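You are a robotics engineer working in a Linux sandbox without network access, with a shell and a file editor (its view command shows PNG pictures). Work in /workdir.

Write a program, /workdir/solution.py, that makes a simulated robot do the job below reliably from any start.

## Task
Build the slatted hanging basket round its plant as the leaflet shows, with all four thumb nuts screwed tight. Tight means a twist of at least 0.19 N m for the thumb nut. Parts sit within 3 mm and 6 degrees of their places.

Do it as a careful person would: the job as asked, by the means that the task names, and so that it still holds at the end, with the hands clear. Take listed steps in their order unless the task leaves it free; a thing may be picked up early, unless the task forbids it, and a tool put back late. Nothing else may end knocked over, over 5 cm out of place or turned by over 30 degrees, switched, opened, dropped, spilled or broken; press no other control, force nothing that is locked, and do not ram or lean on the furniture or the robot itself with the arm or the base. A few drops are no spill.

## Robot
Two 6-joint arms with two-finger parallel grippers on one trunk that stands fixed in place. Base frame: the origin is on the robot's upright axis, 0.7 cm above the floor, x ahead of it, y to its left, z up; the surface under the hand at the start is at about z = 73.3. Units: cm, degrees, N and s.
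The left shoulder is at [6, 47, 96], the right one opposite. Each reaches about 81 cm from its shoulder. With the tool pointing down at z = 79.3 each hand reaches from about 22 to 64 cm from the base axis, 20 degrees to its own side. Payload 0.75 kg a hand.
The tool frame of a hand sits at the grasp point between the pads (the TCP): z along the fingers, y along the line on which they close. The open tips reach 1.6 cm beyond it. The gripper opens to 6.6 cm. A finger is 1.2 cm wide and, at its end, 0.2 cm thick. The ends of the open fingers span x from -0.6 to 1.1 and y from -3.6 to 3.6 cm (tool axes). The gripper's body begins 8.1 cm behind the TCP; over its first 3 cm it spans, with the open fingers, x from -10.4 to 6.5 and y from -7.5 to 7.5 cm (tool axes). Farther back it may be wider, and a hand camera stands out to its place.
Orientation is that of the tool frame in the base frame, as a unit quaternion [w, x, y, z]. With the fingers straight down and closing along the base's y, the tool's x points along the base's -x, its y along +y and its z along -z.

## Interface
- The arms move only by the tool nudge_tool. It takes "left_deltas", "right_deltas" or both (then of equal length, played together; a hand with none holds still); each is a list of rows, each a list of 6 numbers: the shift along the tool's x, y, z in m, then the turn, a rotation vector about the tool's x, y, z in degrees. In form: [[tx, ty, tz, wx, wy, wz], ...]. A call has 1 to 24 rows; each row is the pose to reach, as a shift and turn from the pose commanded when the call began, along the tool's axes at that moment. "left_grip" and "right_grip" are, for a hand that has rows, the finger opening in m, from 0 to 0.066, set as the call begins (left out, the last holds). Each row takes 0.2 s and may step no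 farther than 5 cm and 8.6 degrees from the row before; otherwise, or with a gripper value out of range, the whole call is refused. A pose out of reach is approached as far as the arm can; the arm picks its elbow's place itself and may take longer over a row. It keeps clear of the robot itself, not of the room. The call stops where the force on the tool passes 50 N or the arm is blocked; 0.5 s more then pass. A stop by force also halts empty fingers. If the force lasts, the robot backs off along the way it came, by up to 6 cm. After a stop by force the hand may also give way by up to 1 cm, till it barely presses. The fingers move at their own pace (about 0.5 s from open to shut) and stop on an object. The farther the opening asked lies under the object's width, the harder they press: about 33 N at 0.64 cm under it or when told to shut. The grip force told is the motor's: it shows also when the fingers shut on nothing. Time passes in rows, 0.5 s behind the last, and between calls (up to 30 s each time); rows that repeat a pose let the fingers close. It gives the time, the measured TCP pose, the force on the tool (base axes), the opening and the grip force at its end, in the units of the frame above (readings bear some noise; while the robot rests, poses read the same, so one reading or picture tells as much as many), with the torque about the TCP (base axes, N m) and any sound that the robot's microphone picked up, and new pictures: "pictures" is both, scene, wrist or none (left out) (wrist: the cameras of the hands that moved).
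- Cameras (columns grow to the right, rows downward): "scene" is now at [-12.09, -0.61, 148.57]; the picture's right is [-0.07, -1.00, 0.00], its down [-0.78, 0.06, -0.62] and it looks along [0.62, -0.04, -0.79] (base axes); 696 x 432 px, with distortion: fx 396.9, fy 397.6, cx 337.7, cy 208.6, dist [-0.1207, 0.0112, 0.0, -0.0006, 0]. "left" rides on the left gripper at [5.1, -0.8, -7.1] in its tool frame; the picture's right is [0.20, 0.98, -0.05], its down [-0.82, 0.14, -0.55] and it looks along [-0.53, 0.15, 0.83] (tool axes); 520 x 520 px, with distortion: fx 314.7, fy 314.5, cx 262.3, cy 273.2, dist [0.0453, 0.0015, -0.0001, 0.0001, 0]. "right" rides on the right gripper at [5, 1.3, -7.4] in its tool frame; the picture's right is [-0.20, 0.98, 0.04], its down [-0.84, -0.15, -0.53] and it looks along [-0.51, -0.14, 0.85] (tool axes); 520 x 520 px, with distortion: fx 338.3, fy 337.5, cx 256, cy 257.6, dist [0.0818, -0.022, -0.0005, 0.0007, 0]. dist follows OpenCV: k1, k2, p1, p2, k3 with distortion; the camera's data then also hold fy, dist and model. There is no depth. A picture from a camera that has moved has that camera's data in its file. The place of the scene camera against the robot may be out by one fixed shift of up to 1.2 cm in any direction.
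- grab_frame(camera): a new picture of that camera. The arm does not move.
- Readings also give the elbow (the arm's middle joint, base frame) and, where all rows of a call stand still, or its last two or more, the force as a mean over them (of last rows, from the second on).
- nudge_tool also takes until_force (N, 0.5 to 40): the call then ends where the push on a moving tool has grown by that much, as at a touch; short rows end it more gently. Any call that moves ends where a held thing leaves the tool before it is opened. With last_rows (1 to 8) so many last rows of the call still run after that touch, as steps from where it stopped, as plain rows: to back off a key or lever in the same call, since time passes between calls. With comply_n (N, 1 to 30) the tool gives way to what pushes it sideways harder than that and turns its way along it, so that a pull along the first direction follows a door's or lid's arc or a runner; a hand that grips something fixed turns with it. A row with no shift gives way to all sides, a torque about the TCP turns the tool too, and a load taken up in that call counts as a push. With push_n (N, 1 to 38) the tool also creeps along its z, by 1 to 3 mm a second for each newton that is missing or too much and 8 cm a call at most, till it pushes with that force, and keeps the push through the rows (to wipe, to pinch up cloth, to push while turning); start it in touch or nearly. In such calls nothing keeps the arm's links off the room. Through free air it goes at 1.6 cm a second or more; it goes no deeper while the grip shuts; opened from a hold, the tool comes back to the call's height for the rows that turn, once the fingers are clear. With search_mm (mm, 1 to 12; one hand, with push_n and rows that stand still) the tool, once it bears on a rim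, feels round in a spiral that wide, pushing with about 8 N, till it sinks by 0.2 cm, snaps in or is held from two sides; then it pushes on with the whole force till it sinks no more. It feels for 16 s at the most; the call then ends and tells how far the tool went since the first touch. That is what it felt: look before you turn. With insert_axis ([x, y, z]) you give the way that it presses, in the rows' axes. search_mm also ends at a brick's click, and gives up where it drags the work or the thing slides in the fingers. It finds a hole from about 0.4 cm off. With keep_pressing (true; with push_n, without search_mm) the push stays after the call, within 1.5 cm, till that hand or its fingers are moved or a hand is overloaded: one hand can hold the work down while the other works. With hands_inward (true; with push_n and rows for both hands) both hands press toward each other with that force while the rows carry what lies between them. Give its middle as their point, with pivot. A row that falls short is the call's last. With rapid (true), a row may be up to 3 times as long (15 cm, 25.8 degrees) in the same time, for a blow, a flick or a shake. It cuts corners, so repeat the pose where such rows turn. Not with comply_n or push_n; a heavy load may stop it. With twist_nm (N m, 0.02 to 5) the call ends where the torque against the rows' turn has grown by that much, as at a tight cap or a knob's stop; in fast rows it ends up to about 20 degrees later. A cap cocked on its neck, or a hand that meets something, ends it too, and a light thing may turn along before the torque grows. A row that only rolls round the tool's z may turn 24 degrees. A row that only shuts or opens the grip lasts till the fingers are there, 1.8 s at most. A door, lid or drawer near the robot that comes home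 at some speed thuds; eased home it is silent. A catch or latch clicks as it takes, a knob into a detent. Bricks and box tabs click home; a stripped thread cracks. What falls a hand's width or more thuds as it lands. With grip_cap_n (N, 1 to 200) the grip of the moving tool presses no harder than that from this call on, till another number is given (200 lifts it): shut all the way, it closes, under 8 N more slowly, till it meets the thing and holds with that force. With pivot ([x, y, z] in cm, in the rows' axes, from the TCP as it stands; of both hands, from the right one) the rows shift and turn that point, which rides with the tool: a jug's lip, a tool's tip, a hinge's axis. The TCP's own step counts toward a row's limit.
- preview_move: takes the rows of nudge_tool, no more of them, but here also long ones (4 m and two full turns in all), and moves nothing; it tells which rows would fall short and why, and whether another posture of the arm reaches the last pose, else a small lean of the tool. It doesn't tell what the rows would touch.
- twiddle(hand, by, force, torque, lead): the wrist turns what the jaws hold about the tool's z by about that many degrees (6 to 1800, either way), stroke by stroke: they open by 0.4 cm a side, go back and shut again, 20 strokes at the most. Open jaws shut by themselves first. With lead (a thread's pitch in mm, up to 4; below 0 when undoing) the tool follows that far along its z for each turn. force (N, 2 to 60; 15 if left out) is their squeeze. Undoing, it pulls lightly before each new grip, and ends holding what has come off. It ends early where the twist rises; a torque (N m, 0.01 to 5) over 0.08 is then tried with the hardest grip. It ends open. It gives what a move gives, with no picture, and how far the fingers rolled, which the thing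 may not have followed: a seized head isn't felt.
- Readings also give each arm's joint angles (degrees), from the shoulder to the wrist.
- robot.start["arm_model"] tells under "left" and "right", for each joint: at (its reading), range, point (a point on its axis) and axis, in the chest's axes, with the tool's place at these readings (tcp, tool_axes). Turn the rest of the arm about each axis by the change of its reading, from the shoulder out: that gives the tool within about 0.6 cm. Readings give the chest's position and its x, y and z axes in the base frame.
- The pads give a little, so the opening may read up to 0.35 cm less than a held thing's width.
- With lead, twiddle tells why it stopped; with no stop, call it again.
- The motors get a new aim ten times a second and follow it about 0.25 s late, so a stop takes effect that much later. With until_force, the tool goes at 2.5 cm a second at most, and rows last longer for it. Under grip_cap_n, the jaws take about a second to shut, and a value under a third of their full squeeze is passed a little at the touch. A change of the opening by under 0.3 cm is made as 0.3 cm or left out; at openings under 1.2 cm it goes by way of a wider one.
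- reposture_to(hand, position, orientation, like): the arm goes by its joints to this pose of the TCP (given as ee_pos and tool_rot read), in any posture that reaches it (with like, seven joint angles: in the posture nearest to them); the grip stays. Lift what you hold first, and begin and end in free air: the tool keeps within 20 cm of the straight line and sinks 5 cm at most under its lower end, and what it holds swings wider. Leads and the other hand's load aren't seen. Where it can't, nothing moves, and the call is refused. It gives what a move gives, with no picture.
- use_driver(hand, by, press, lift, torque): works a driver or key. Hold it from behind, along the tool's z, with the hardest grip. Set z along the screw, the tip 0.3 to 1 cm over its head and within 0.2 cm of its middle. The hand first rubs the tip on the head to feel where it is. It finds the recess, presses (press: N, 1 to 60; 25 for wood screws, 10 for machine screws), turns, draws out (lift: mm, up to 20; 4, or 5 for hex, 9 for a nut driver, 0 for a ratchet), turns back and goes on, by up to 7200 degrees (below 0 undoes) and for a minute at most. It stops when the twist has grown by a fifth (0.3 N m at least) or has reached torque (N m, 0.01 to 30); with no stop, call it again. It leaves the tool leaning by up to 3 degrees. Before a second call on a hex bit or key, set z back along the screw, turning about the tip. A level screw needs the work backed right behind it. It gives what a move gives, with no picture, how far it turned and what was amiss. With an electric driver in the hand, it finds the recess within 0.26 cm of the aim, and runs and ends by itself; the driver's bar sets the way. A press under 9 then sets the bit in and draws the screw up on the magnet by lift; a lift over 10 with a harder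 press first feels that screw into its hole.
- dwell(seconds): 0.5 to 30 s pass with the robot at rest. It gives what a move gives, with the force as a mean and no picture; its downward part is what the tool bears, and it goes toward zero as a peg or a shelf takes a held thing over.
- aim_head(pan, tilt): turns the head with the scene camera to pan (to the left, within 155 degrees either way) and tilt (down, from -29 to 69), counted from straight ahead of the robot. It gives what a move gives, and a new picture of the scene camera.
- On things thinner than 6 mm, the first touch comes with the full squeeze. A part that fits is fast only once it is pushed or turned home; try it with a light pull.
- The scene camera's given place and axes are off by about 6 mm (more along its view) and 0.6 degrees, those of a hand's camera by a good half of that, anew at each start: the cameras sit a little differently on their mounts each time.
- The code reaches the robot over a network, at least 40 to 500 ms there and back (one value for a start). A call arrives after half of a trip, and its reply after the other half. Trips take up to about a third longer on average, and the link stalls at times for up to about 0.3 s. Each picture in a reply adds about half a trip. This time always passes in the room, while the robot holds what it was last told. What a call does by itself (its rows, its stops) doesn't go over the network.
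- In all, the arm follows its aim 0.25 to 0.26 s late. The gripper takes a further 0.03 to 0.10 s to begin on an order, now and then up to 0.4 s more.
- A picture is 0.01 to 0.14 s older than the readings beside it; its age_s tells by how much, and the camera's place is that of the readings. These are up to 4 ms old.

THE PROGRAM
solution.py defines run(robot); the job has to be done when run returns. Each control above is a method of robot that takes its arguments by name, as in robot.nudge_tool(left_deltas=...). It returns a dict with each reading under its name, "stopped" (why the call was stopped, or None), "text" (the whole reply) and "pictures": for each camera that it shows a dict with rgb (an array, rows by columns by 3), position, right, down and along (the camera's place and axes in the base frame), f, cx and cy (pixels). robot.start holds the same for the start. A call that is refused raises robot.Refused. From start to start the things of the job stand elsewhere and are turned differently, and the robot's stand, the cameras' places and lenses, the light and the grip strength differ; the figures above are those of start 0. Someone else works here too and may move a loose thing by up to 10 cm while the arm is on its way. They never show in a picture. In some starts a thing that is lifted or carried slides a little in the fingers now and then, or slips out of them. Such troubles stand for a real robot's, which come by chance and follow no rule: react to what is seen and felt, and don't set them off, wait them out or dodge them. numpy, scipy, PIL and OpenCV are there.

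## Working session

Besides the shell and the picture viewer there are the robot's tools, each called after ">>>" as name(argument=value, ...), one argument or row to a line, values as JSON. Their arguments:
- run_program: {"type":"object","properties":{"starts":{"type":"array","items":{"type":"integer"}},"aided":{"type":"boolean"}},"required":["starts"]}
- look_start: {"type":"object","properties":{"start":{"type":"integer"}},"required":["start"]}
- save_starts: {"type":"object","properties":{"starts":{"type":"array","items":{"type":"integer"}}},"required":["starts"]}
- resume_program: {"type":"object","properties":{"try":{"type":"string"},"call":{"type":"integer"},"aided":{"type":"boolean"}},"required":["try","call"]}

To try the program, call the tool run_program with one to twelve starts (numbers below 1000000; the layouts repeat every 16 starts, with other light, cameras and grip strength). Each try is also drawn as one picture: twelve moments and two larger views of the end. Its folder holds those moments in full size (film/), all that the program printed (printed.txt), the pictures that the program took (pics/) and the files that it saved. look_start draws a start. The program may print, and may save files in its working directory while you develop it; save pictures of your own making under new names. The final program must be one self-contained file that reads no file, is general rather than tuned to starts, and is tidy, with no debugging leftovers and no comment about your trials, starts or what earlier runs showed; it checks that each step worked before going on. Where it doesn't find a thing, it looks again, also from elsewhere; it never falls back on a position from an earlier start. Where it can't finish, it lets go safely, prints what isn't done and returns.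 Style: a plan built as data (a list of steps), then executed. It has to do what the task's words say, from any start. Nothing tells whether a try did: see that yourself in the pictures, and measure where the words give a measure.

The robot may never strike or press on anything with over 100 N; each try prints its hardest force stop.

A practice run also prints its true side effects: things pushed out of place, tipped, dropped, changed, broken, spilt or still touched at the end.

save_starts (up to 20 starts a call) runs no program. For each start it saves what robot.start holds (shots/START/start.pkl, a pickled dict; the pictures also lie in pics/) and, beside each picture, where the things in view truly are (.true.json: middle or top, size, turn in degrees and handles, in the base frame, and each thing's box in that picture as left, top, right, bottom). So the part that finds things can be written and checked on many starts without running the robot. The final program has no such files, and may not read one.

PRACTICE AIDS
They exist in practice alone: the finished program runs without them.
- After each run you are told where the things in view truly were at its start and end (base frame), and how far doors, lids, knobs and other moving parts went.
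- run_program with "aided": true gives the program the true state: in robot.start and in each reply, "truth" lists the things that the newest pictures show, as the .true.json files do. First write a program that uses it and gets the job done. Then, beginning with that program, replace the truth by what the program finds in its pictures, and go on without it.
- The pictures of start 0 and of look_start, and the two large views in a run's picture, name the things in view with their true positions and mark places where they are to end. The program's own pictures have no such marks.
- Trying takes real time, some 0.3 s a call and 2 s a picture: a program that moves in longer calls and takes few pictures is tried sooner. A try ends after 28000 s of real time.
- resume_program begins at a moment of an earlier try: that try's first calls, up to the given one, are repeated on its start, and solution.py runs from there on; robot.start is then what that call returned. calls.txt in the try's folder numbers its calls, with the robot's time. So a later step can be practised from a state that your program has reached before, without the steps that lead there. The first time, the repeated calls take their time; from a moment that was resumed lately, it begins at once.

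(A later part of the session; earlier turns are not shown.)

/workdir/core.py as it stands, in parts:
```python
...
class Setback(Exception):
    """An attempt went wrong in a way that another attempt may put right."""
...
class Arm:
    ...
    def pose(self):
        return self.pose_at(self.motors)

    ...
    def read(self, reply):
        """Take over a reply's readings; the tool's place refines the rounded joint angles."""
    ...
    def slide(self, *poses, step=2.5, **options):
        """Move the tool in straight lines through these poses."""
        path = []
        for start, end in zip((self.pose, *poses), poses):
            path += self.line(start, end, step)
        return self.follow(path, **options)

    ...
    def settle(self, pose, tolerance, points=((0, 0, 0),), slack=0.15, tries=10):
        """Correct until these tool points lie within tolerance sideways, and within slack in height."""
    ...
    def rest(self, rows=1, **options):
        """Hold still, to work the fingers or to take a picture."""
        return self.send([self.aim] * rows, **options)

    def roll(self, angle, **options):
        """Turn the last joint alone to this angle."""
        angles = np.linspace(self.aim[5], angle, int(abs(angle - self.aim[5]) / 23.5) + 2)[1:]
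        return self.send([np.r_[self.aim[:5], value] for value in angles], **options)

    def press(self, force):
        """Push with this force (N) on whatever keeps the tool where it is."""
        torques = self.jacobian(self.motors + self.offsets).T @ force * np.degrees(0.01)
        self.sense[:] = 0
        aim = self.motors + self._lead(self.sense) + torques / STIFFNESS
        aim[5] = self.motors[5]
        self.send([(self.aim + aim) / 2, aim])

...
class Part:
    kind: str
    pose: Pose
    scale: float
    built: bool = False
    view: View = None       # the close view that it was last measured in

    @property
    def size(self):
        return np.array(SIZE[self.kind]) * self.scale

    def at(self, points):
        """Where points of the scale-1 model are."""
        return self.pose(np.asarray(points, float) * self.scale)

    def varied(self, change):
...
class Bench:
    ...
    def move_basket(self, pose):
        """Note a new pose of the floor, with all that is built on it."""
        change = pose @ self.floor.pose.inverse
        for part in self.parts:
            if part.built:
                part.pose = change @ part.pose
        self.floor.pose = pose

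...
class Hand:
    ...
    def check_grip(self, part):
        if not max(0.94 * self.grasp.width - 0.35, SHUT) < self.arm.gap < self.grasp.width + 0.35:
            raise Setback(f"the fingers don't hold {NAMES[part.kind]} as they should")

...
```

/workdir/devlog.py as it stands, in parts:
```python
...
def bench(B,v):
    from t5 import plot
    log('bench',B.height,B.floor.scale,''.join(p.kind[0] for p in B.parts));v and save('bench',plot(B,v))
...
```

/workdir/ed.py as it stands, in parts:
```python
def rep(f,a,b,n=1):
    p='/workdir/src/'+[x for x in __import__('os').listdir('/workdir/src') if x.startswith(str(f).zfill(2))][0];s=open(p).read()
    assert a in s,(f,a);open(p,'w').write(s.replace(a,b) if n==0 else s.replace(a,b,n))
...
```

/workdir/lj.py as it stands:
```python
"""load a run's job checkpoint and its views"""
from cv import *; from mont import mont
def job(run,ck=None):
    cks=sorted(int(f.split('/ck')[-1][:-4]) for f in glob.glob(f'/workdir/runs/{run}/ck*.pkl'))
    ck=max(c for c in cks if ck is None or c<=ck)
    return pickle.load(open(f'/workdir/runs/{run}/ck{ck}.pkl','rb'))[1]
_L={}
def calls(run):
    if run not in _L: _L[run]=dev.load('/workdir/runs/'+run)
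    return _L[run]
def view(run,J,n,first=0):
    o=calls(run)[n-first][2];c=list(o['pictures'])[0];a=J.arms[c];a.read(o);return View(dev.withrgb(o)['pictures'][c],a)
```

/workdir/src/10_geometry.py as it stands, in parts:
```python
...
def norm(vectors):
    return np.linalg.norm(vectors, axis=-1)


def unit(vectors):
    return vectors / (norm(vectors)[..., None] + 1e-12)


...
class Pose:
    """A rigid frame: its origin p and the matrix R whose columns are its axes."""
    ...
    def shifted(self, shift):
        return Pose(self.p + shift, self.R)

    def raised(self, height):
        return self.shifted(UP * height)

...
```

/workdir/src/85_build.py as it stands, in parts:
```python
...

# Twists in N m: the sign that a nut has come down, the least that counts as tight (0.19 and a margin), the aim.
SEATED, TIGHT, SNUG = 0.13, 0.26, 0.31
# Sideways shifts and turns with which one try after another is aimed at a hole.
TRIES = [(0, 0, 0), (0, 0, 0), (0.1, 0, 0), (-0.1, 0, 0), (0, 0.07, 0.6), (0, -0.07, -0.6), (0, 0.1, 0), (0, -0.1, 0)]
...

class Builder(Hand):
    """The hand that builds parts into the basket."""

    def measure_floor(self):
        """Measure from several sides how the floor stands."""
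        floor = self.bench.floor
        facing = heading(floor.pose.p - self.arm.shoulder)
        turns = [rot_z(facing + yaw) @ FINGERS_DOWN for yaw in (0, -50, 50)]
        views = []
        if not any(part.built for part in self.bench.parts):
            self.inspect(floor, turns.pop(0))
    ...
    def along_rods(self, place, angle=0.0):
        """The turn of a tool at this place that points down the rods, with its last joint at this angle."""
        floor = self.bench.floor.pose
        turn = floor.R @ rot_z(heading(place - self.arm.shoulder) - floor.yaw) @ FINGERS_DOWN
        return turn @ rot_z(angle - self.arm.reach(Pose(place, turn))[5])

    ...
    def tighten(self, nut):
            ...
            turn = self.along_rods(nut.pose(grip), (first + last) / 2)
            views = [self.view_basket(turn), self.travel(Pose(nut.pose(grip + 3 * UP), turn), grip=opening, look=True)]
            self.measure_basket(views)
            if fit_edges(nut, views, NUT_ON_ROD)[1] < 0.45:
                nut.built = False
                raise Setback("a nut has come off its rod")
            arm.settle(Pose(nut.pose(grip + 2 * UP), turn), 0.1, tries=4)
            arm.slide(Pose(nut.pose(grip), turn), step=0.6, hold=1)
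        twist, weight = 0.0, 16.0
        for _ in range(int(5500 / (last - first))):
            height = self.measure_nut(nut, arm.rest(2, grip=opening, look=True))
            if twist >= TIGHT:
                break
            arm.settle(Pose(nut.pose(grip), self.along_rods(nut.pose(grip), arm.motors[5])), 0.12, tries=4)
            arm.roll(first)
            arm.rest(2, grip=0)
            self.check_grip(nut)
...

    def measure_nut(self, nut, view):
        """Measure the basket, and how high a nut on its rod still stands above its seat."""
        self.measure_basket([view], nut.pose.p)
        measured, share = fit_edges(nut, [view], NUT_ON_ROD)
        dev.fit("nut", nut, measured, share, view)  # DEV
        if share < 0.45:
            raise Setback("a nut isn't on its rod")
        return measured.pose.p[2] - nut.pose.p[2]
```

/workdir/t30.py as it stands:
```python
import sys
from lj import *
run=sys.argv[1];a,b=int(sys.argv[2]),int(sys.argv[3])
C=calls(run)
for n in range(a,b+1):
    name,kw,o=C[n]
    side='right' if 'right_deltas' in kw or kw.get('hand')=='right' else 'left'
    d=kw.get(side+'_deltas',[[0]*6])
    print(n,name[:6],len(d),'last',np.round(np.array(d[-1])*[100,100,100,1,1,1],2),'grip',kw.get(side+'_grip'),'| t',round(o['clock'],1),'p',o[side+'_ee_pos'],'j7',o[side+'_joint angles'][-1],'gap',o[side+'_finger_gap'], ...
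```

```bash
cd /workdir && cat stub.sh; ls -la x*.py exp.py; cat xb.py | head -60; cat dev.py | head -60; python - <<'E'
from lj import *
for r,ns in (('014_start19',(600,602,649,703)),('014_start30',(558,)),('014_start5',(605,)),('014_start22',(606,))):
    C=calls(r)
    for n in ns:
        nm,kw,o=C[n];s='right' if 'right_deltas' in kw else 'left'
        print(r,n,len(kw[s+'_deltas']),C[n-1][2][s+'_joint angles'][-1],o[s+'_joint angles'][-1],o[s+'_ft_torque'],o[s+'_force'],o['stopped'])
print(calls('014_start19')[602][2]['text'])
E
```

```text
#!/bin/bash
# stub.sh [run ck [last]]
cd /workdir; ./build.sh
{ echo "import sys; sys.path.insert(0,'/workdir')"; echo "import devlog,core"; echo "core.print=lambda *a: None if a[0].startswith(('A nut','Not done')) else print(a[0][:110])"
[ -n "$1" ] && echo "devlog.RESUME=('$1',$2)"; [ -n "$3" ] && echo "devlog.LAST=$3"; echo "def run(robot): core.run(robot)"; } > solution.py
-rw-r--r-- 1 agent agent 1251 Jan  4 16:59 exp.py
-rw-r--r-- 1 agent agent  872 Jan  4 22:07 xb.py
-rw-r--r-- 1 agent agent 1570 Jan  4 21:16 xd.py
-rw-r--r-- 1 agent agent 2588 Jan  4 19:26 xn.py
-rw-r--r-- 1 agent agent 1226 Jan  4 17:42 xp.py
-rw-r--r-- 1 agent agent  835 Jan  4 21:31 xr.py
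"""breakaway experiment"""
from core import *; import core, devlog as dev, pickle
def run(robot):
    from dev import Rec
    dev.robot=robot=Rec(robot);dev.LOG=open('log.txt','w',buffering=1)
    run,ck='023_start74',1171
    J=pickle.load(open(f'/workdir/runs/{run}/ck{ck}.pkl','rb'))[1];robot.n=ck
    for a in J.arms.values(): a.robot=robot;a.read(robot.start)
    def stroke(self,last,twist,weight):
        arm=self.arm;inward=unit((self.bench.floor.pose.p-arm.pose.p)*[1,1,0]);arm.rest(2,grip=3.5);arm.roll(arm.aim[5]+110);arm.rest(2,grip=0)
        arm.press((.16*inward-UP)*21);T=[]
        for k in range(16): arm.roll(arm.aim[5]-(3 if k<8 else 10));T.append(arm.twist)
        print(np.array(T));arm.press(np.zeros(3));return 1,weight
    Builder.stroke=stroke
    for seat in NUT_SEATS: J.attempt(lambda J:J.builder().tighten(J.bench.built_at('nut',seat)),())
"""development helpers: recorder"""
import pickle, numpy as np, time, cv2
np.set_printoptions(precision=2,suppress=True,linewidth=200)
class Rec:
    def __init__(s,robot,path='rec.pkl'):
        s.r=robot;s.start=robot.start;s.Refused=robot.Refused;s.f=open(path,'wb');s.n=0;s.last=robot.start
        s.put('start',{},robot.start)
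    def put(s,name,k,o):
        o=dict(o);o['pictures']={c:{a:b for a,b in p.items() if a!='rgb'} for c,p in o.get('pictures',{}).items()}
        pickle.dump((name,k,o),s.f);s.f.flush()
    def __getstate__(s): return {}
    def __setstate__(s,d): pass
    def __getattr__(s,name):
        if name.startswith('_') or name=='r': raise AttributeError(name)
        def call(**k):
            o=getattr(s.r,name)(**k);s.n+=1;s.last=o;s.put(name,k,o);return o
        return call
def load(run):
    import glob,os
    out=[];f=open(run+'/rec.pkl','rb')
    while True:
        try: out.append(pickle.load(f))
        except Exception: break
    files={c:sorted(glob.glob(f'{run}/pics/*_{c}.png'),key=lambda x:int(os.path.basename(x).split('_')[0])) for c in('left','right','scene')}
    for n,k,o in out:
        for c,p in o['pictures'].items(): p['file']=files[c].pop(0) if files[c] else None
    return out
def withrgb(o):
    o=dict(o);o['pictures']={c:dict(p,rgb=cv2.imread(p['file'])[:,:,::-1].copy()) for c,p in o['pictures'].items()};return o
class End(BaseException): pass
class Replay:
    class Refused(Exception): pass
    def __init__(s,run,stop=None):
        s.L=load(run);s.start=withrgb(s.L[0][2]);s.n=0;s.stop=stop or len(s.L)-1;s.last=s.start
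    def __getstate__(s): return {}
    def __setstate__(s,d): pass
    def __getattr__(s,name):
        if name.startswith('_') or name=='L': raise AttributeError(name)
        def call(**k):
            s.n+=1
            if s.n>s.stop: raise End('end')
            n,k0,o=s.L[s.n]
            if n!=name or set(k)!=set(k0): raise End(f'diverged at {s.n}: {n} {list(k0)} vs {name} {list(k)}')
            s.last=withrgb(o);return s.last
        return call
014_start19 600 17 -159.4 158.6 [0.09, 0.01, 0.24] [-2.8, -1.8, 0.1] None
014_start19 602 17 -159.3 -113.5 [0.01, 0.05, -0.28] [4.2, 0.2, 2.2] stopped in row 6 (right hand): the torque grew by the amount asked; the commanded pose is now the measured one
014_start19 649 17 -157.8 -115.3 [-0.04, 0.04, -0.23] [0.6, -1.0, -0.1] stopped in row 6 (right hand): the torque grew by the amount asked; the commanded pose is now the measured one
014_start19 703 17 -159.3 -116.1 [-0.07, 0.05, -0.27] [2.2, 1.3, 2.2] stopped in row 6 (right hand): the torque grew by the amount asked; the commanded pose is now the measured one
014_start30 558 17 -159.5 -124.2 [-0.19, 0.21, -0.25] [0.1, 0.9, 2.2] stopped in row 6 (right hand): the torque grew by the amount asked; the commanded pose is now the measured one
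014_start5 605 17 -160.7 61.5 [-0.07, -0.11, -0.12] [-4.8, 0.0, 5.9] stopped in row 15 (right hand): the torque grew by the amount asked; the commanded pose is now the measured one
014_start22 606 17 -160.1 159.4 [-0.44, -0.14, -0.02] [0.4, 0.8, 0.0] None
clock: 1236.5
left_ee_pos: [29.24, 59.93, 104.5]
left_tool_rot: [-0.068, -0.209, 0.975, -0.001]
left_force: [0.5, 0.5, -0.5]
left_ft_torque: [-0.01, -0.09, 0.01]
left_finger_gap: 2.74
left_gripper_force: 0.1
left_joint angles: [-27.6, -12.5, 0.0, 106.9, -2.0, 93.3, -3.4]
left_elbow: [5.38, 46.71, 126.59]
right_ee_pos: [40.1, -33.15, 88.01]
right_tool_rot: [0.013, 0.943, -0.328, 0.046]
right_force: [4.2, 0.2, 2.2]
right_ft_torque: [0.01, 0.05, -0.28]
right_finger_gap: 2.3
right_gripper_force: 33.0
right_joint angles: [24.7, 9.6, 0.0, 114.2, -6.0, 53.6, -113.5]
right_elbow: [15.9, -42.49, 124.59]
right joints allow a turn about the tool's z of: [290.0, -60.0]
chest position: [0.01, -0.0, 96.0]
chest axes: [[1.0, 0.0, -0.0001], [0.0, 1.0, 0.0], [0.0001, 0.0, 1.0]]
head pan, tilt: [-13.2, 48.6]
stopped in row 6 (right hand): the torque grew by the amount asked; the commanded pose is now the measured one
```

```bash
cd /workdir && cat > t32.py <<'E'
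import sys,re,glob,numpy as np
A=[];H=[];D=[]
for f in sorted(sum((glob.glob(f'runs/{r}_*/log.txt') for r in ('023','030','034')),[])):
    h=None;T=[];seen=False;hs=[]
    for l in open(f):
        if 'STEP' in l: h=None;seen=False
        if 'nut nut share' in l: h=float(l.split('[')[2].split(']')[0].split()[2])
        if 'stroke' in l and h is not None:
            t=[float(x) for x in re.search(r'stroke \[(.*?)\]',l).group(1).split()]
            if h>.2: T+=t
            if t and max(t)>.17 and not seen: seen=True;H.append(h)
        if 'TIGHT' in l: hs.append(float(l.split()[-1]))
    if T: print(f.split('/')[1],len(T),round(np.mean(T),3),round(np.std(T),3),max(T),hs);A+=T
print(np.percentile(A,[1,16,50,84,99,99.9]));print(np.sort(H))
E
python t32.py; python t30.py 034_start121 682 700 | cut -c1-200;python t30.py 034_start125 730 744 | cut -c1-200
```

```text
023_start64 73 0.007 0.028 0.08 [-0.59, -0.16, -0.14, -0.13]
023_start65 96 0.024 0.022 0.07 [0.04, -0.04, -0.08, -0.09]
023_start66 123 0.016 0.026 0.09 [-0.09, -0.22, -0.16, -0.05]
023_start68 100 0.048 0.03 0.13 [-0.11, -0.1, -0.14, -0.11]
023_start71 124 0.04 0.026 0.13 [-0.11, -0.07, -0.05, -0.12]
023_start72 85 0.022 0.023 0.09 [-0.11, -0.06, -0.04, 0.01]
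023_start73 81 0.039 0.023 0.11 [-0.04, -0.08, -0.02, -0.04]
023_start74 81 0.012 0.025 0.07 [-0.07, -0.02, -0.15, -0.08]
023_start75 111 0.023 0.027 0.1 [-0.04, -0.15, -0.14, -0.06]
023_start76 112 0.009 0.021 0.07 [-0.02, -0.02, 0.02, -0.07]
023_start77 144 0.016 0.023 0.07 [0.08, -0.15, -0.16, -0.03]
023_start79 66 0.007 0.024 0.06 [-0.08, -0.08, -0.02, 0.11]
030_start101 156 0.043 0.027 0.13 [-0.01, -0.03, -0.06, -0.06]
030_start102 104 0.016 0.025 0.07 [-0.07, -0.04, -0.13, -0.17]
030_start80 48 0.008 0.028 0.07 [-0.09, -0.2]
030_start82 96 0.026 0.026 0.09 [-0.09, -0.09, -0.19, -0.15]
030_start83 56 -0.004 0.027 0.06 [-0.0, -0.12, -0.18, -0.06]
030_start85 32 0.041 0.019 0.07 [-0.04]
030_start86 16 0.02 0.024 0.07 [-0.04]
030_start87 108 0.032 0.024 0.1 [-0.17, -0.11, -0.15, -0.11]
030_start91 115 0.014 0.027 0.07 [-0.05, -0.04, 0.05, -0.03]
030_start94 107 0.037 0.024 0.1 [0.01, -0.09, -0.05, 0.03]
034_start113 64 0.037 0.023 0.1 [-0.0, -0.15, -0.12, -0.19]
034_start116 96 0.053 0.025 0.11 [-0.09, -0.09, -0.12, -0.07]
034_start117 121 0.039 0.024 0.09 [-0.1, -0.05, -0.01, -0.06]
034_start120 16 0.021 0.022 0.07 [-0.07]
034_start121 34 0.029 0.019 0.07 []
034_start122 116 0.02 0.024 0.08 [-0.04, 0.05, -0.02, -0.0]
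034_start124 131 0.024 0.023 0.09 [-0.11, -0.09, -0.05, -0.08]
034_start125 91 0.011 0.025 0.06 [-0.1, -0.08, -0.09, -0.05]
034_start127 107 0.017 0.025 0.09 [0.07, -0.13, -0.08, -0.04]
034_start131 67 0.008 0.022 0.06 [-0.11, -0.06, -0.07, -0.05]
034_start85 160 0.032 0.027 0.1 [-0.07, -0.04, -0.05, -0.08]
[-0.04 -0.    0.02  0.05  0.09  0.11]
[-0.53 -0.17 -0.15 -0.15 -0.15 -0.15 -0.13 -0.13 -0.12 -0.12 -0.12 -0.12
 -0.12 -0.11 -0.11 -0.11 -0.11 -0.1  -0.09 -0.09 -0.09 -0.09 -0.08 -0.08
 -0.08 -0.08 -0.08 -0.08 -0.08 -0.08 -0.07 -0.07 -0.07 -0.07 -0.07 -0.06
 -0.06 -0.06 -0.06 -0.06 -0.05 -0.05 -0.05 -0.04 -0.04 -0.04 -0.04 -0.04
 -0.04 -0.04 -0.04 -0.03 -0.03 -0.03 -0.03 -0.03 -0.03 -0.03 -0.02 -0.02
 -0.02 -0.02 -0.02 -0.02 -0.02 -0.01 -0.01 -0.01  0.    0.   -0.    0.
  0.   -0.   -0.    0.    0.    0.    0.01  0.01  0.01  0.01  0.01  0.02
  0.02  0.02  0.02  0.02  0.02  0.02  0.03  0.03  0.03  0.03  0.03  0.04
  0.04  0.04  0.04  0.04  0.05  0.05  0.05  0.05  0.05  0.06  0.06  0.06
  0.06  0.07  0.07  0.07  0.09  0.09  0.09  0.09  0.1   0.12]
682 nudge_ 14 last [ 0.    0.    0.   -0.    0.   40.58] grip None | t 1412.4 p [45.33, -9.7, 90.36] j7 -159.3 gap 3.5 gf 0.1 F [3.9, 3.6, -0.9] T [-0.06, 0.09, 0.03]  []
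683 nudge_ 2 last [0. 0. 0. 0. 0. 0.] grip 0.0 | t 1413.7 p [45.31, -9.67, 90.36] j7 -159.8 gap 2.58 gf 32.8 F [5.9, 7.3, 0.1] T [-0.29, 0.05, -0.02]  []
684 nudge_ 2 last [-0.79  0.48  3.77 -1.56 -4.33  0.43] grip None | t 1414.8 p [45.31, -9.66, 90.35] j7 -159.8 gap 2.58 gf 32.8 F [4.3, 4.4, 12.9] T [0.02, 0.04, 0.01]  []
685 nudge_ 2 last [ 0.  0.  0.  0. -0. 40.] grip None | t 1415.9 p [45.26, -9.52, 90.33] j7 -120.7 gap 2.58 gf 33.2 F [4.7, 5.4, 12.1] T [-0.03, 0.05, 0.05]  []
686 nudge_ 2 last [ 0.  0.  0.  0. -0. 40.] grip None | t 1417.0 p [45.29, -9.47, 90.29] j7 -80.6 gap 2.58 gf 33.2 F [5.3, 6.5, 11.8] T [-0.01, -0.14, 0.05]  []
687 nudge_ 2 last [ 0.  0.  0.  0. -0. 40.] grip None | t 1418.1 p [45.37, -9.46, 90.29] j7 -40.9 gap 2.58 gf 33.2 F [6.8, 5.5, 11.3] T [-0.02, -0.15, 0.02]  []
688 nudge_ 2 last [ 0.  0.  0. -0. -0. 40.] grip None | t 1419.2 p [45.48, -9.57, 90.28] j7 -0.7 gap 2.58 gf 32.9 F [5.1, 5.0, 11.4] T [0.02, -0.09, 0.04]  []
689 nudge_ 2 last [ 0.  0.  0. -0. -0. 40.] grip None | t 1420.3 p [45.54, -9.72, 90.26] j7 39.4 gap 2.58 gf 33.0 F [4.3, 4.0, 12.3] T [0.11, -0.2, 0.01]  []
690 nudge_ 2 last [ 0.  0.  0. -0.  0. 40.] grip None | t 1421.4 p [45.49, -9.89, 90.03] j7 79.1 gap 2.62 gf 33.3 F [7.0, 6.4, 16.2] T [-0.04, 0.04, 0.09]  []
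691 nudge_ 2 last [ 0.  0.  0. -0.  0. 40.] grip None | t 1422.5 p [45.35, -9.88, 89.8] j7 118.0 gap 2.54 gf 32.8 F [2.4, 1.7, 9.7] T [0.05, -0.1, 0.39]  []
692 nudge_ 2 last [ 0.25  0.5  -2.44 -2.93  1.62 -2.19] grip None | t 1423.5 p [45.35, -9.89, 89.8] j7 118.4 gap 2.54 gf 33.0 F [-3.0, -2.5, -0.6] T [0.11, -0.21, -0.02]  []
693 nudge_ 2 last [0. 0. 0. 0. 0. 0.] grip 0.03547940023089779 | t 1424.8 p [45.33, -9.91, 89.8] j7 118.1 gap 3.54 gf 0.0 F [-3.4, -3.4, -1.0] T [0.06, -0.16, -0.03]  []
694 nudge_ 2 last [ 0.26 -0.05 -1.6  -1.4   0.76 -0.15] grip None | t 1426.4 p [45.34, -9.83, 90.06] j7 118.1 gap 3.54 gf 0.0 F [1.2, -0.3, -3.9] T [0.05, -0.12, -0.01]  []
695 nudge_ 2 last [-0.09  0.09 -0.1  -0.14  0.05  0.12] grip None | t 1427.5 p [45.32, -9.82, 90.17] j7 118.1 gap 3.54 gf 0.1 F [-0.4, 0.1, -3.1] T [0.05, -0.14, 0.04]  []
696 nudge_ 12 last [ 0.    0.    0.   -0.   -0.   81.88] grip None | t 1430.7 p [45.36, -9.81, 90.57] j7 -159.6 gap 3.54 gf 0.1 F [1.8, 1.0, -1.2] T [-0.01, 0.03, 0.01]  []
697 nudge_ 2 last [0. 0. 0. 0. 0. 0.] grip 0.0 | t 1432.0 p [45.36, -9.79, 90.58] j7 -159.8 gap 2.53 gf 33.0 F [4.9, 4.5, 0.7] T [-0.06, 0.14, -0.02]  []
698 nudge_ 2 last [-0.59  0.37  2.86 -1.32 -3.47  0.34] grip None | t 1433.1 p [45.36, -9.78, 90.56] j7 -159.8 gap 2.53 gf 32.8 F [-0.2, 1.0, 11.1] T [0.13, -0.19, -0.04]  []
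699 nudge_ 2 last [ 0.  0.  0.  0. -0. 40.] grip None | t 1434.2 p [45.47, -10.03, 90.46] j7 -120.9 gap 2.5 gf 33.0 F [2.8, 0.3, 9.6] T [-0.07, 0.06, 0.13]  []
700 nudge_ 2 last [ 0.  0.  0.  0. -0. 40.] grip None | t 1436.0 p [45.81, -10.62, 90.35] j7 -80.2 gap 0.0 gf 23.8 F [-2.5, -2.7, -0.1] T [0.08, -0.09, 0.0] stopped in row 2 (right hand): the held thi
730 nudge_ 2 last [-0.12  0.06 -0.08 -0.14 -0.39 -0.03] grip None | t 1505.2 p [45.74, -9.78, 89.21] j7 159.5 gap 3.54 gf 0.0 F [-0.7, -0.2, -1.8] T [0.04, -0.08, 0.01]  []
731 nudge_ 2 last [ 0.03  0.03 -0.11 -0.02  0.05  0.02] grip None | t 1506.4 p [45.72, -9.81, 89.26] j7 159.5 gap 3.54 gf 0.1 F [-1.4, -2.6, -1.1] T [0.04, -0.1, 0.0]  []
732 nudge_ 14 last [ 0.    0.    0.   -0.    0.   40.46] grip None | t 1510.1 p [45.92, -9.64, 89.98] j7 -159.6 gap 3.54 gf 0.1 F [1.5, 2.5, 0.4] T [-0.08, 0.03, 0.0]  []
733 nudge_ 2 last [0. 0. 0. 0. 0. 0.] grip 0.0 | t 1511.5 p [45.9, -9.63, 89.88] j7 -160.1 gap 2.54 gf 33.5 F [-2.7, -2.4, 0.6] T [-0.03, -0.19, 0.0]  []
734 nudge_ 2 last [-0.9   0.18  2.82 -1.3  -3.58 -0.28] grip None | t 1512.7 p [45.9, -9.65, 89.87] j7 -160.1 gap 2.54 gf 32.8 F [4.1, 5.5, 13.5] T [-0.11, -0.04, -0.02]  []
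735 nudge_ 2 last [ 0.  0.  0. -0.  0. 40.] grip None | t 1514.0 p [45.96, -9.77, 89.85] j7 -120.9 gap 2.54 gf 33.1 F [1.4, 2.0, 12.3] T [0.08, 0.0, 0.03]  []
736 nudge_ 2 last [ 0.  0.  0. -0.  0. 40.] grip None | t 1515.2 p [45.89, -9.89, 89.83] j7 -80.9 gap 2.54 gf 32.6 F [-1.0, -1.2, 16.6] T [0.01, 0.08, 0.04]  []
737 nudge_ 2 last [ 0.  0.  0. -0.  0. 40.] grip None | t 1516.3 p [45.8, -9.91, 89.8] j7 -40.9 gap 2.54 gf 33.3 F [-3.1, -2.2, 15.6] T [0.05, -0.07, 0.09]  []
738 nudge_ 2 last [ 0.  0.  0.  0.  0. 40.] grip None | t 1517.5 p [45.67, -9.86, 89.83] j7 -1.3 gap 2.54 gf 32.7 F [-2.0, 0.1, 15.2] T [-0.16, -0.01, 0.08]  []
739 nudge_ 2 last [ 0.  0.  0.  0. -0. 40.] grip None | t 1518.7 p [45.6, -9.73, 89.78] j7 37.4 gap 2.52 gf 33.3 F [0.8, 2.6, 18.6] T [-0.17, 0.16, 0.41]  []
740 nudge_ 2 last [ 0.62 -0.47  1.19  1.71  2.05 -2.59] grip None | t 1519.9 p [45.58, -9.76, 89.78] j7 38.0 gap 2.54 gf 33.1 F [8.7, 11.7, 26.2] T [0.07, 0.11, -0.1]  []
741 nudge_ 1 last [ 0.  0.  0.  0.  0. 10.] grip None | t 1521.1 p [45.39, -9.72, 89.71] j7 46.6 gap 2.5 gf 32.7 F [6.6, 8.1, 21.6] T [0.18, -0.03, 0.09]  []
742 nudge_ 1 last [ 0.  0.  0.  0. -0. 10.] grip None | t 1522.1 p [45.19, -9.61, 89.64] j7 55.7 gap 2.41 gf 32.9 F [-2.9, 1.6, 17.6] T [0.36, -0.18, 0.35]  []
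743 nudge_ 1 last [ 0.  0.  0.  0.  0. 10.] grip None | t 1523.2 p [44.9, -9.5, 89.39] j7 66.3 gap 1.76 gf 32.1 F [-0.8, 5.7, 18.9] T [0.07, 0.05, -0.01]  []
744 nudge_ 1 last [ 0.  0.  0.  0.  0. 10.] grip None | t 1524.8 p [44.71, -9.36, 89.12] j7 76.8 gap 0.0 gf 23.9 F [1.2, 0.0, 6.6] T [-0.06, -0.02, -0.01] stopped in row 1 (right hand): the held thing
```

```bash
cd /workdir && cp -r src src_034 && cat ed.py && python - <<'E'
from ed import *
rep(40,"""    view: View = None       # the close view that it was last measured in
""","""    view: View = None       # the close view that it was last measured in
    twists: tuple = (0.0,)  # what the wrist has felt in turning it
""")
rep(85,"""# Twists in N m: the sign that a nut has come down, the least that counts as tight (0.19 and a margin), the aim.
SEATED, TIGHT, SNUG = 0.13, 0.26, 0.31
""","""# Twists in N m: the sign that a nut has come down, tight, tight with a margin, and the most that is tried for.
SEATED, TIGHT, ENOUGH, SNUG = 0.13, 0.19, 0.21, 0.25
""")
rep(85,"""

class Builder(Hand):""",'''

def proven(twists):
    """The twist that these readings vouch for: the mean of the highest, less the wrist's friction and their noise."""
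    counts = np.arange(len(twists)) + 1
    return np.max((np.cumsum(np.sort(twists)[::-1]) - 0.07) / counts) - 0.02


class Builder(Hand):''')
s=open('src/85_build.py').read()
a=s.index("        twist, weight = 0.0, 16.0");b=s.index("    def measure_nut")
s=s[:a]+'''        for _ in range(int(6500 / (last - first))):
            height = self.measure_nut(nut, arm.rest(2, grip=opening, look=True))
            pulls = sum(twist > SEATED for twist in nut.twists)
            if proven(nut.twists) >= ENOUGH or pulls > 15:
                break
            arm.settle(Pose(nut.pose(grip), self.along_rods(nut.pose(grip), arm.motors[5])), 0.12, tries=4)
            arm.roll(first)
            if max(nut.twists[-3:]) > SEATED:
                self.stroke(nut, np.linspace(first, first + 40, 6), min(21 + pulls, 30), 0.16)
            else:
                self.stroke(nut, np.arange(first, last + 1, 16 if height < 0.17 else 40), 16, 0.06, until=SEATED)
        arm.rest(2, grip=opening)
        arm.slide(arm.pose.raised(3.5), step=1.0)
        dev.log("TIGHT", proven(nut.twists), height)  # DEV
        if proven(nut.twists) < TIGHT or height > 0.5:
            raise Setback("a nut doesn't come tight on its strap")
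        return proven(nut.twists)

    def stroke(self, nut, angles, weight, slant, until=np.inf):
        """Grip a nut and turn it through these angles of the last joint, until it is snug or the fingers slip.

        Meanwhile the hand weighs on the basket, down and a little inward, so that it doesn't turn along.
        """
        arm, floor = self.arm, self.bench.floor
        arm.rest(2, grip=0)
        self.check_grip(nut)
        before, inward, twist = arm.pose.p, unit((floor.pose.p - arm.pose.p) * [1, 1, 0]), 0.0
        felt = len(nut.twists)  # DEV
        arm.press((slant * inward - UP) * weight)
        for angle in angles[1:]:
            arm.roll(angle)
            slipped = twist - arm.twist > SEATED or norm(arm.pose.p - before) > 0.6
            twist = arm.twist
            nut.twists += (twist,)
            if slipped or twist > until or proven(nut.twists) >= SNUG:
                break
        dev.log("stroke", np.array(nut.twists[felt:]), arm.force, arm.pose.p - before)  # DEV
        arm.press(np.zeros(3))
        self.bench.move_basket(floor.pose.shifted((arm.pose.p - before) * [1, 1, 0]))

'''+s[b:]
open('src/85_build.py','w').write(s)
E
python - <<'E'
import re,glob,numpy as np
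D=[]
for f in glob.glob('/workdir/runs/03[04]_*/log.txt')+glob.glob('/workdir/runs/023_*/log.txt'):
    for l in open(f):
        if 'stroke' in l:
            g=re.findall(r'\[(.*?)\]',l);t=[float(x) for x in g[1].split()];d=np.array([float(x) for x in g[3].split()])
            if t: D.append((max(t),np.linalg.norm(d),np.linalg.norm(d[:2])))
D=np.array(D);f=D[:,0]<.12
for k in (1,2): print(np.percentile(D[f,k],[50,75,90,95,99]),np.percentile(D[~f,k],[50,75,90,95,99]))
E
sed -n '/STEP 7 /,/STEP 9 /p' runs/034_start112/log.txt | cut -c1-260;  sed -n '240,300p' runs/034_start112/log.txt | cut -c1-200
```

```text
def rep(f,a,b,n=1):
    p='/workdir/src/'+[x for x in __import__('os').listdir('/workdir/src') if x.startswith(str(f).zfill(2))][0];s=open(p).read()
    assert a in s,(f,a);open(p,'w').write(s.replace(a,b) if n==0 else s.replace(a,b,n))
def between(f,a,b,new):
    p='/workdir/src/'+[x for x in __import__('os').listdir('/workdir/src') if x.startswith(str(f).zfill(2))][0];s=open(p).read()
    i=s.index(a);j=s.index(b,i) if b else len(s);open(p,'w').write(s[:i]+new+s[j:])
[0.16763055 0.24505048 0.34727511 0.43513789 0.6107442 ] [0.29392912 0.54886241 0.72424962 0.88290845 1.4575019 ]
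[0.08944272 0.15182146 0.26400758 0.33060519 0.49306107] [0.18520082 0.33286634 0.44579106 0.59644165 0.99351704]
[211] === STEP 7 thread a brown slat of layer 2 on the rods t 522.2 real 440
[211] MOVE right brown 0 [ 26.91 -17.02  73.29] to [34.2  -2.2  73.15] 30.0 1.0 -0.27
[215] look brown share 0.74 [ 0.11  0.04 -0.11] [-0.    0.03  0.03] z 73.19
[216] look brown share 0.81 [0.   0.02 0.02] [0.02 0.05 0.13] z 73.21
[218] at grasp [0.02 0.05 0.04] [-0.4 -1.5  2.6]
[219] gap 1.54 1.68
[223] lower 0.0 [-0.03 -0.01  0.17] [-5.9 -8.2  9.7]
[224] lower -0.25 [-0.03 -0.    0.16] [-5.4 -7.  10.5]
[227] TAKE brown [34.2  -2.19 73.15] 2.89 0.0 drop 1.4
[231] look brown share 0.82 [0.17 0.24 0.24] [ 0.1  -0.03 -0.  ] z 73.39
[232] look brown share 0.85 [-0.01 -0.04  0.05] [-0.03  0.08  0.06] z 73.44
[235] at grasp [-0.03  0.13 -0.09] [-3.1  5.3 -0.3]
[236] gap 1.56 1.68
[237] hold brown share 0.88 [0.01 0.02 0.  ] [-0.3   0.63 -0.3 ]
[239] hold brown share 0.87 [ 0.   -0.03 -0.09] [-0.08  0.67 -0.17]
[239] basket 0.74 [-0.05  0.    0.01] [ 0.01 -0.03  0.04]
[249] settled [ 0.01  0.02  0.01  0.01  0.01 -0.03]
[250] depth 0.3 [ 0.08 -0.14  0.16  0.08 -0.15  0.21] [-1.4  1.1  7.3]
[251] depth 0.9 [ 0.14 -0.08 -0.02  0.14 -0.03 -0.02] [-0.2  0.5  1.7]
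[251] hold brown share 0.84 [ 0.02  0.   -0.02] [-0.04 -0.06  0.08]
[252] !!! SETBACK Setback("the left arm was stopped: stopped in row 3 (left hand): the force on the tool changed by as much as was asked; the commanded pose now lies on the row's line, as far along as the tool got")
[274] find basket 1 0.84 [-0.02 -0.08 -0.06] 0.13
[274] bench 73.15 0.93 pbbbbfbbbwwwwssnnnn
[276] basket 0.78 [-0.05 -0.06  0.03] [ 0.01 -0.21  0.24]
[276] seat brown share 0.93 [ 0.01 -0.01  0.02] [ 0.01  1.13 -0.12]
[276] === STEP 8 thread a white slat of layer 3 on the rods t 693.2 real 546
[276] TAKE white [37.29 54.24 73.  ] 1.45 0.0 drop 0.7
[278] look white share 0.83 [0.05 0.13 0.05] [ 0.21 -0.01 -0.29] z 73.06
[279] look white share 0.82 [ 0.01  0.   -0.  ] [ 0.05 -0.1  -0.15] z 73.06
[284] at grasp [-0.08  0.05  0.07] [-3.9 -0.5  1.9]
[285] gap 1.56 1.68
[286] hold white share 0.84 [-0.    0.01 -0.06] [-0.26  0.52 -0.45]
[290] hold white share 0.89 [-0.   -0.02 -0.06] [-0.46  0.56 -0.05]
[290] basket 0.88 [ 0.02 -0.03  0.03] [ 0.11  0.09 -0.02]
[293] settled [ 0.03 -0.01  0.    0.01 -0.01 -0.08]
[294] depth 0.3 [0.02 0.04 0.09 0.   0.04 0.07] [-0.4 -0.6  1.7]
[295] depth 0.9 [0.   0.02 0.11 0.02 0.02 0.11] [1.1 0.1 1.7]
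[295] hold white share 0.9 [-0.    0.01 -0.02] [0.04 0.23 0.11]
[296] down 0.7 [ 0.1  -0.04  0.05] [ 0.  -0.2  2.6]
[300] basket 0.79 [0.04 0.   0.02] [ 0.01 -0.08  0.11]
[300] seat white share 0.93 [-0.01  0.04 -0.04] [ 0.13 -0.08 -0.03]
[300] === STEP 9 thread a white slat of layer 3 on the rods t 747.7 real 585
[515] gap 1.56 1.68
[519] lower 0.0 [-0.05 -0.18  0.06] [-2.4 -4.4  2.2]
[520] lower -0.25 [ 0.   -0.02  0.05] [-4.  -4.9  6. ]
[523] TAKE brown [ 28.82 -11.22  73.15] 1.45 0.0 drop 0.7
[527] look brown share 0.84 [0.15 0.13 0.19] [-0.14  0.15  0.11] z 73.34
[528] look brown share 0.85 [-0.01  0.    0.04] [-0.02  0.13 -0.07] z 73.38
[531] at grasp [ 0.02  0.07 -0.09] [ 0.9 -2.9  0.7]
[532] gap 1.56 1.68
[533] hold brown share 0.93 [-0.03 -0.02 -0.1 ] [ 0.49 -0.65 -0.08]
[535] hold brown share 0.9 [-0.   -0.02 -0.05] [ 0.12 -0.27  0.21]
[535] basket 0.84 [ 0.02  0.05 -0.01] [-0.06 -0.11 -0.11]
[537] settled [ 0.04 -0.01 -0.03 -0.01 -0.01 -0.01]
[538] depth 0.3 [ 0.03 -0.01  0.1   0.01 -0.01  0.06] [ 0.5 -0.7  2.2]
[539] depth 0.9 [ 0.09 -0.14  0.16  0.01 -0.15  0.11] [ 0.3 -0.3  2.2]
[539] hold brown share 0.88 [-0.01 -0.    0.03] [-0.05  0.25  0.02]
[540] !!! SETBACK Setback("the left arm was stopped: stopped in row 4 (left hand): the force on the tool changed by as much as was asked; the commanded pose now lies on the row's line, as far along as
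[562] find basket 1 0.84 [ 0.03  0.08 -0.04] 0.39
[562] bench 73.15 0.93 pbbbbwwwbbwfbssnnnn
[564] basket 0.79 [-0.02  0.11 -0.04] [ 0.1  -0.07  0.02]
[564] seat brown share 0.87 [-0.09 -0.05  0.08] [0.18 0.51 0.14]
[564] === STEP 14 thread a brown slat of layer 6 on the rods t 1384.8 real 1002
[564] MOVE right brown 0 [ 46.18 -33.58  73.2 ] to [32.4  -9.4  73.15] -45.0 1.0 -0.27
[567] look brown share 0.84 [ 0.06 -0.02 -0.15] [-0.2   0.    0.29] z 73.05
[568] look brown share 0.79 [ 0.02  0.03 -0.01] [-0.01 -0.03 -0.05] z 73.04
[574] at grasp [-0.15  0.03 -0.07] [ 2.9  0.5 -0.8]
[575] gap 1.54 1.68
[579] lower 0.0 [0.04 0.02 0.26] [-3.  -5.7  1.3]
[580] lower -0.25 [0.04 0.02 0.26] [-2.2 -2.6  0.5]
[581] lower -0.5 [0.18 0.17 0.02] [-1.5 -2.8  3.3]
[584] TAKE brown [32.38 -9.19 73.15] 3.14 -0.27 drop 2.1
[588] look brown share 0.77 [-0.1   0.25  0.02] [0.08 0.05 0.78] z 73.17
[589] look brown share 0.84 [-0.12 -0.02  0.14] [-0.03 -0.05 -0.1 ] z 73.3
[592] at grasp [0.07 0.05 0.05] [ 1.1 -2.7  0.8]
[593] gap 1.56 1.68
[594] hold brown share 0.88 [ 0.02  0.02 -0.05] [-0.33  0.51 -0.14]
[596] hold brown share 0.82 [-0.01  0.03 -0.02] [-0.27  0.25  0.34]
[596] basket 0.78 [ 0.09 -0.04  0.08] [ 0.24 -0.04  0.5 ]
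[600] settled [ 0.01  0.03 -0.06  0.01  0.03 -0.02]
[601] depth 0.3 [ 0.01 -0.04  0.06  0.01 -0.    0.08] [0.9 0.  7.8]
[602] depth 0.9 [ 0.03 -0.   -0.03  0.03 -0.   -0.01] [-0.2 -1.   1.5]
[602] hold brown share 0.74 [ 0.01  0.03 -0.02] [-0.07  0.01  0.34]
[603] down 2.1 [ 0.    0.01 -0.31] [-0.1  1.1 -0.7]
[607] basket 0.79 [-0.01  0.02 -0.04] [ 0.19 -0.05 -0.23]
[607] seat brown share 0.89 [0.01 0.02 0.09] [ 0.1   1.13 -0.07]
[607] === STEP 15 thread a brown slat of layer 6 on the rods t 1483.3 real 1068
[607] !!! SETBACK Setback('a brown slat is missing')
[626] find basket 1 0.82 [-0.07 -0.11  0.  ] -0.05
[626] bench 73.15 0.93 pbbbbwwwbbwbfssnnnn
[626] !!! SETBACK Setback('a brown slat is missing')
[644] find basket 1 0.83 [ 0.01 -0.06 -0.04] 0.19
[644] bench 73.15 0.93 pbbbbwwwbbwbfssnnnn
[644] !!! SETBACK Setback('a brown slat is missing')
[662] find basket 1 0.82 [ 0.02 -0.06  0.02] 0.19
[662] bench 73.15 0.93 pbbbbwwwbbwbfssnnnn
[662] !!! SETBACK Setback('a brown slat is missing')
[680] find basket 1 0.8 [-0.05 -0.07  0.02] 0.11
[680] bench 73.15 0.93 pbbbbwwwbbwbfssnnnn
[680] !!! SETBACK Setback('a brown slat is missing')
```

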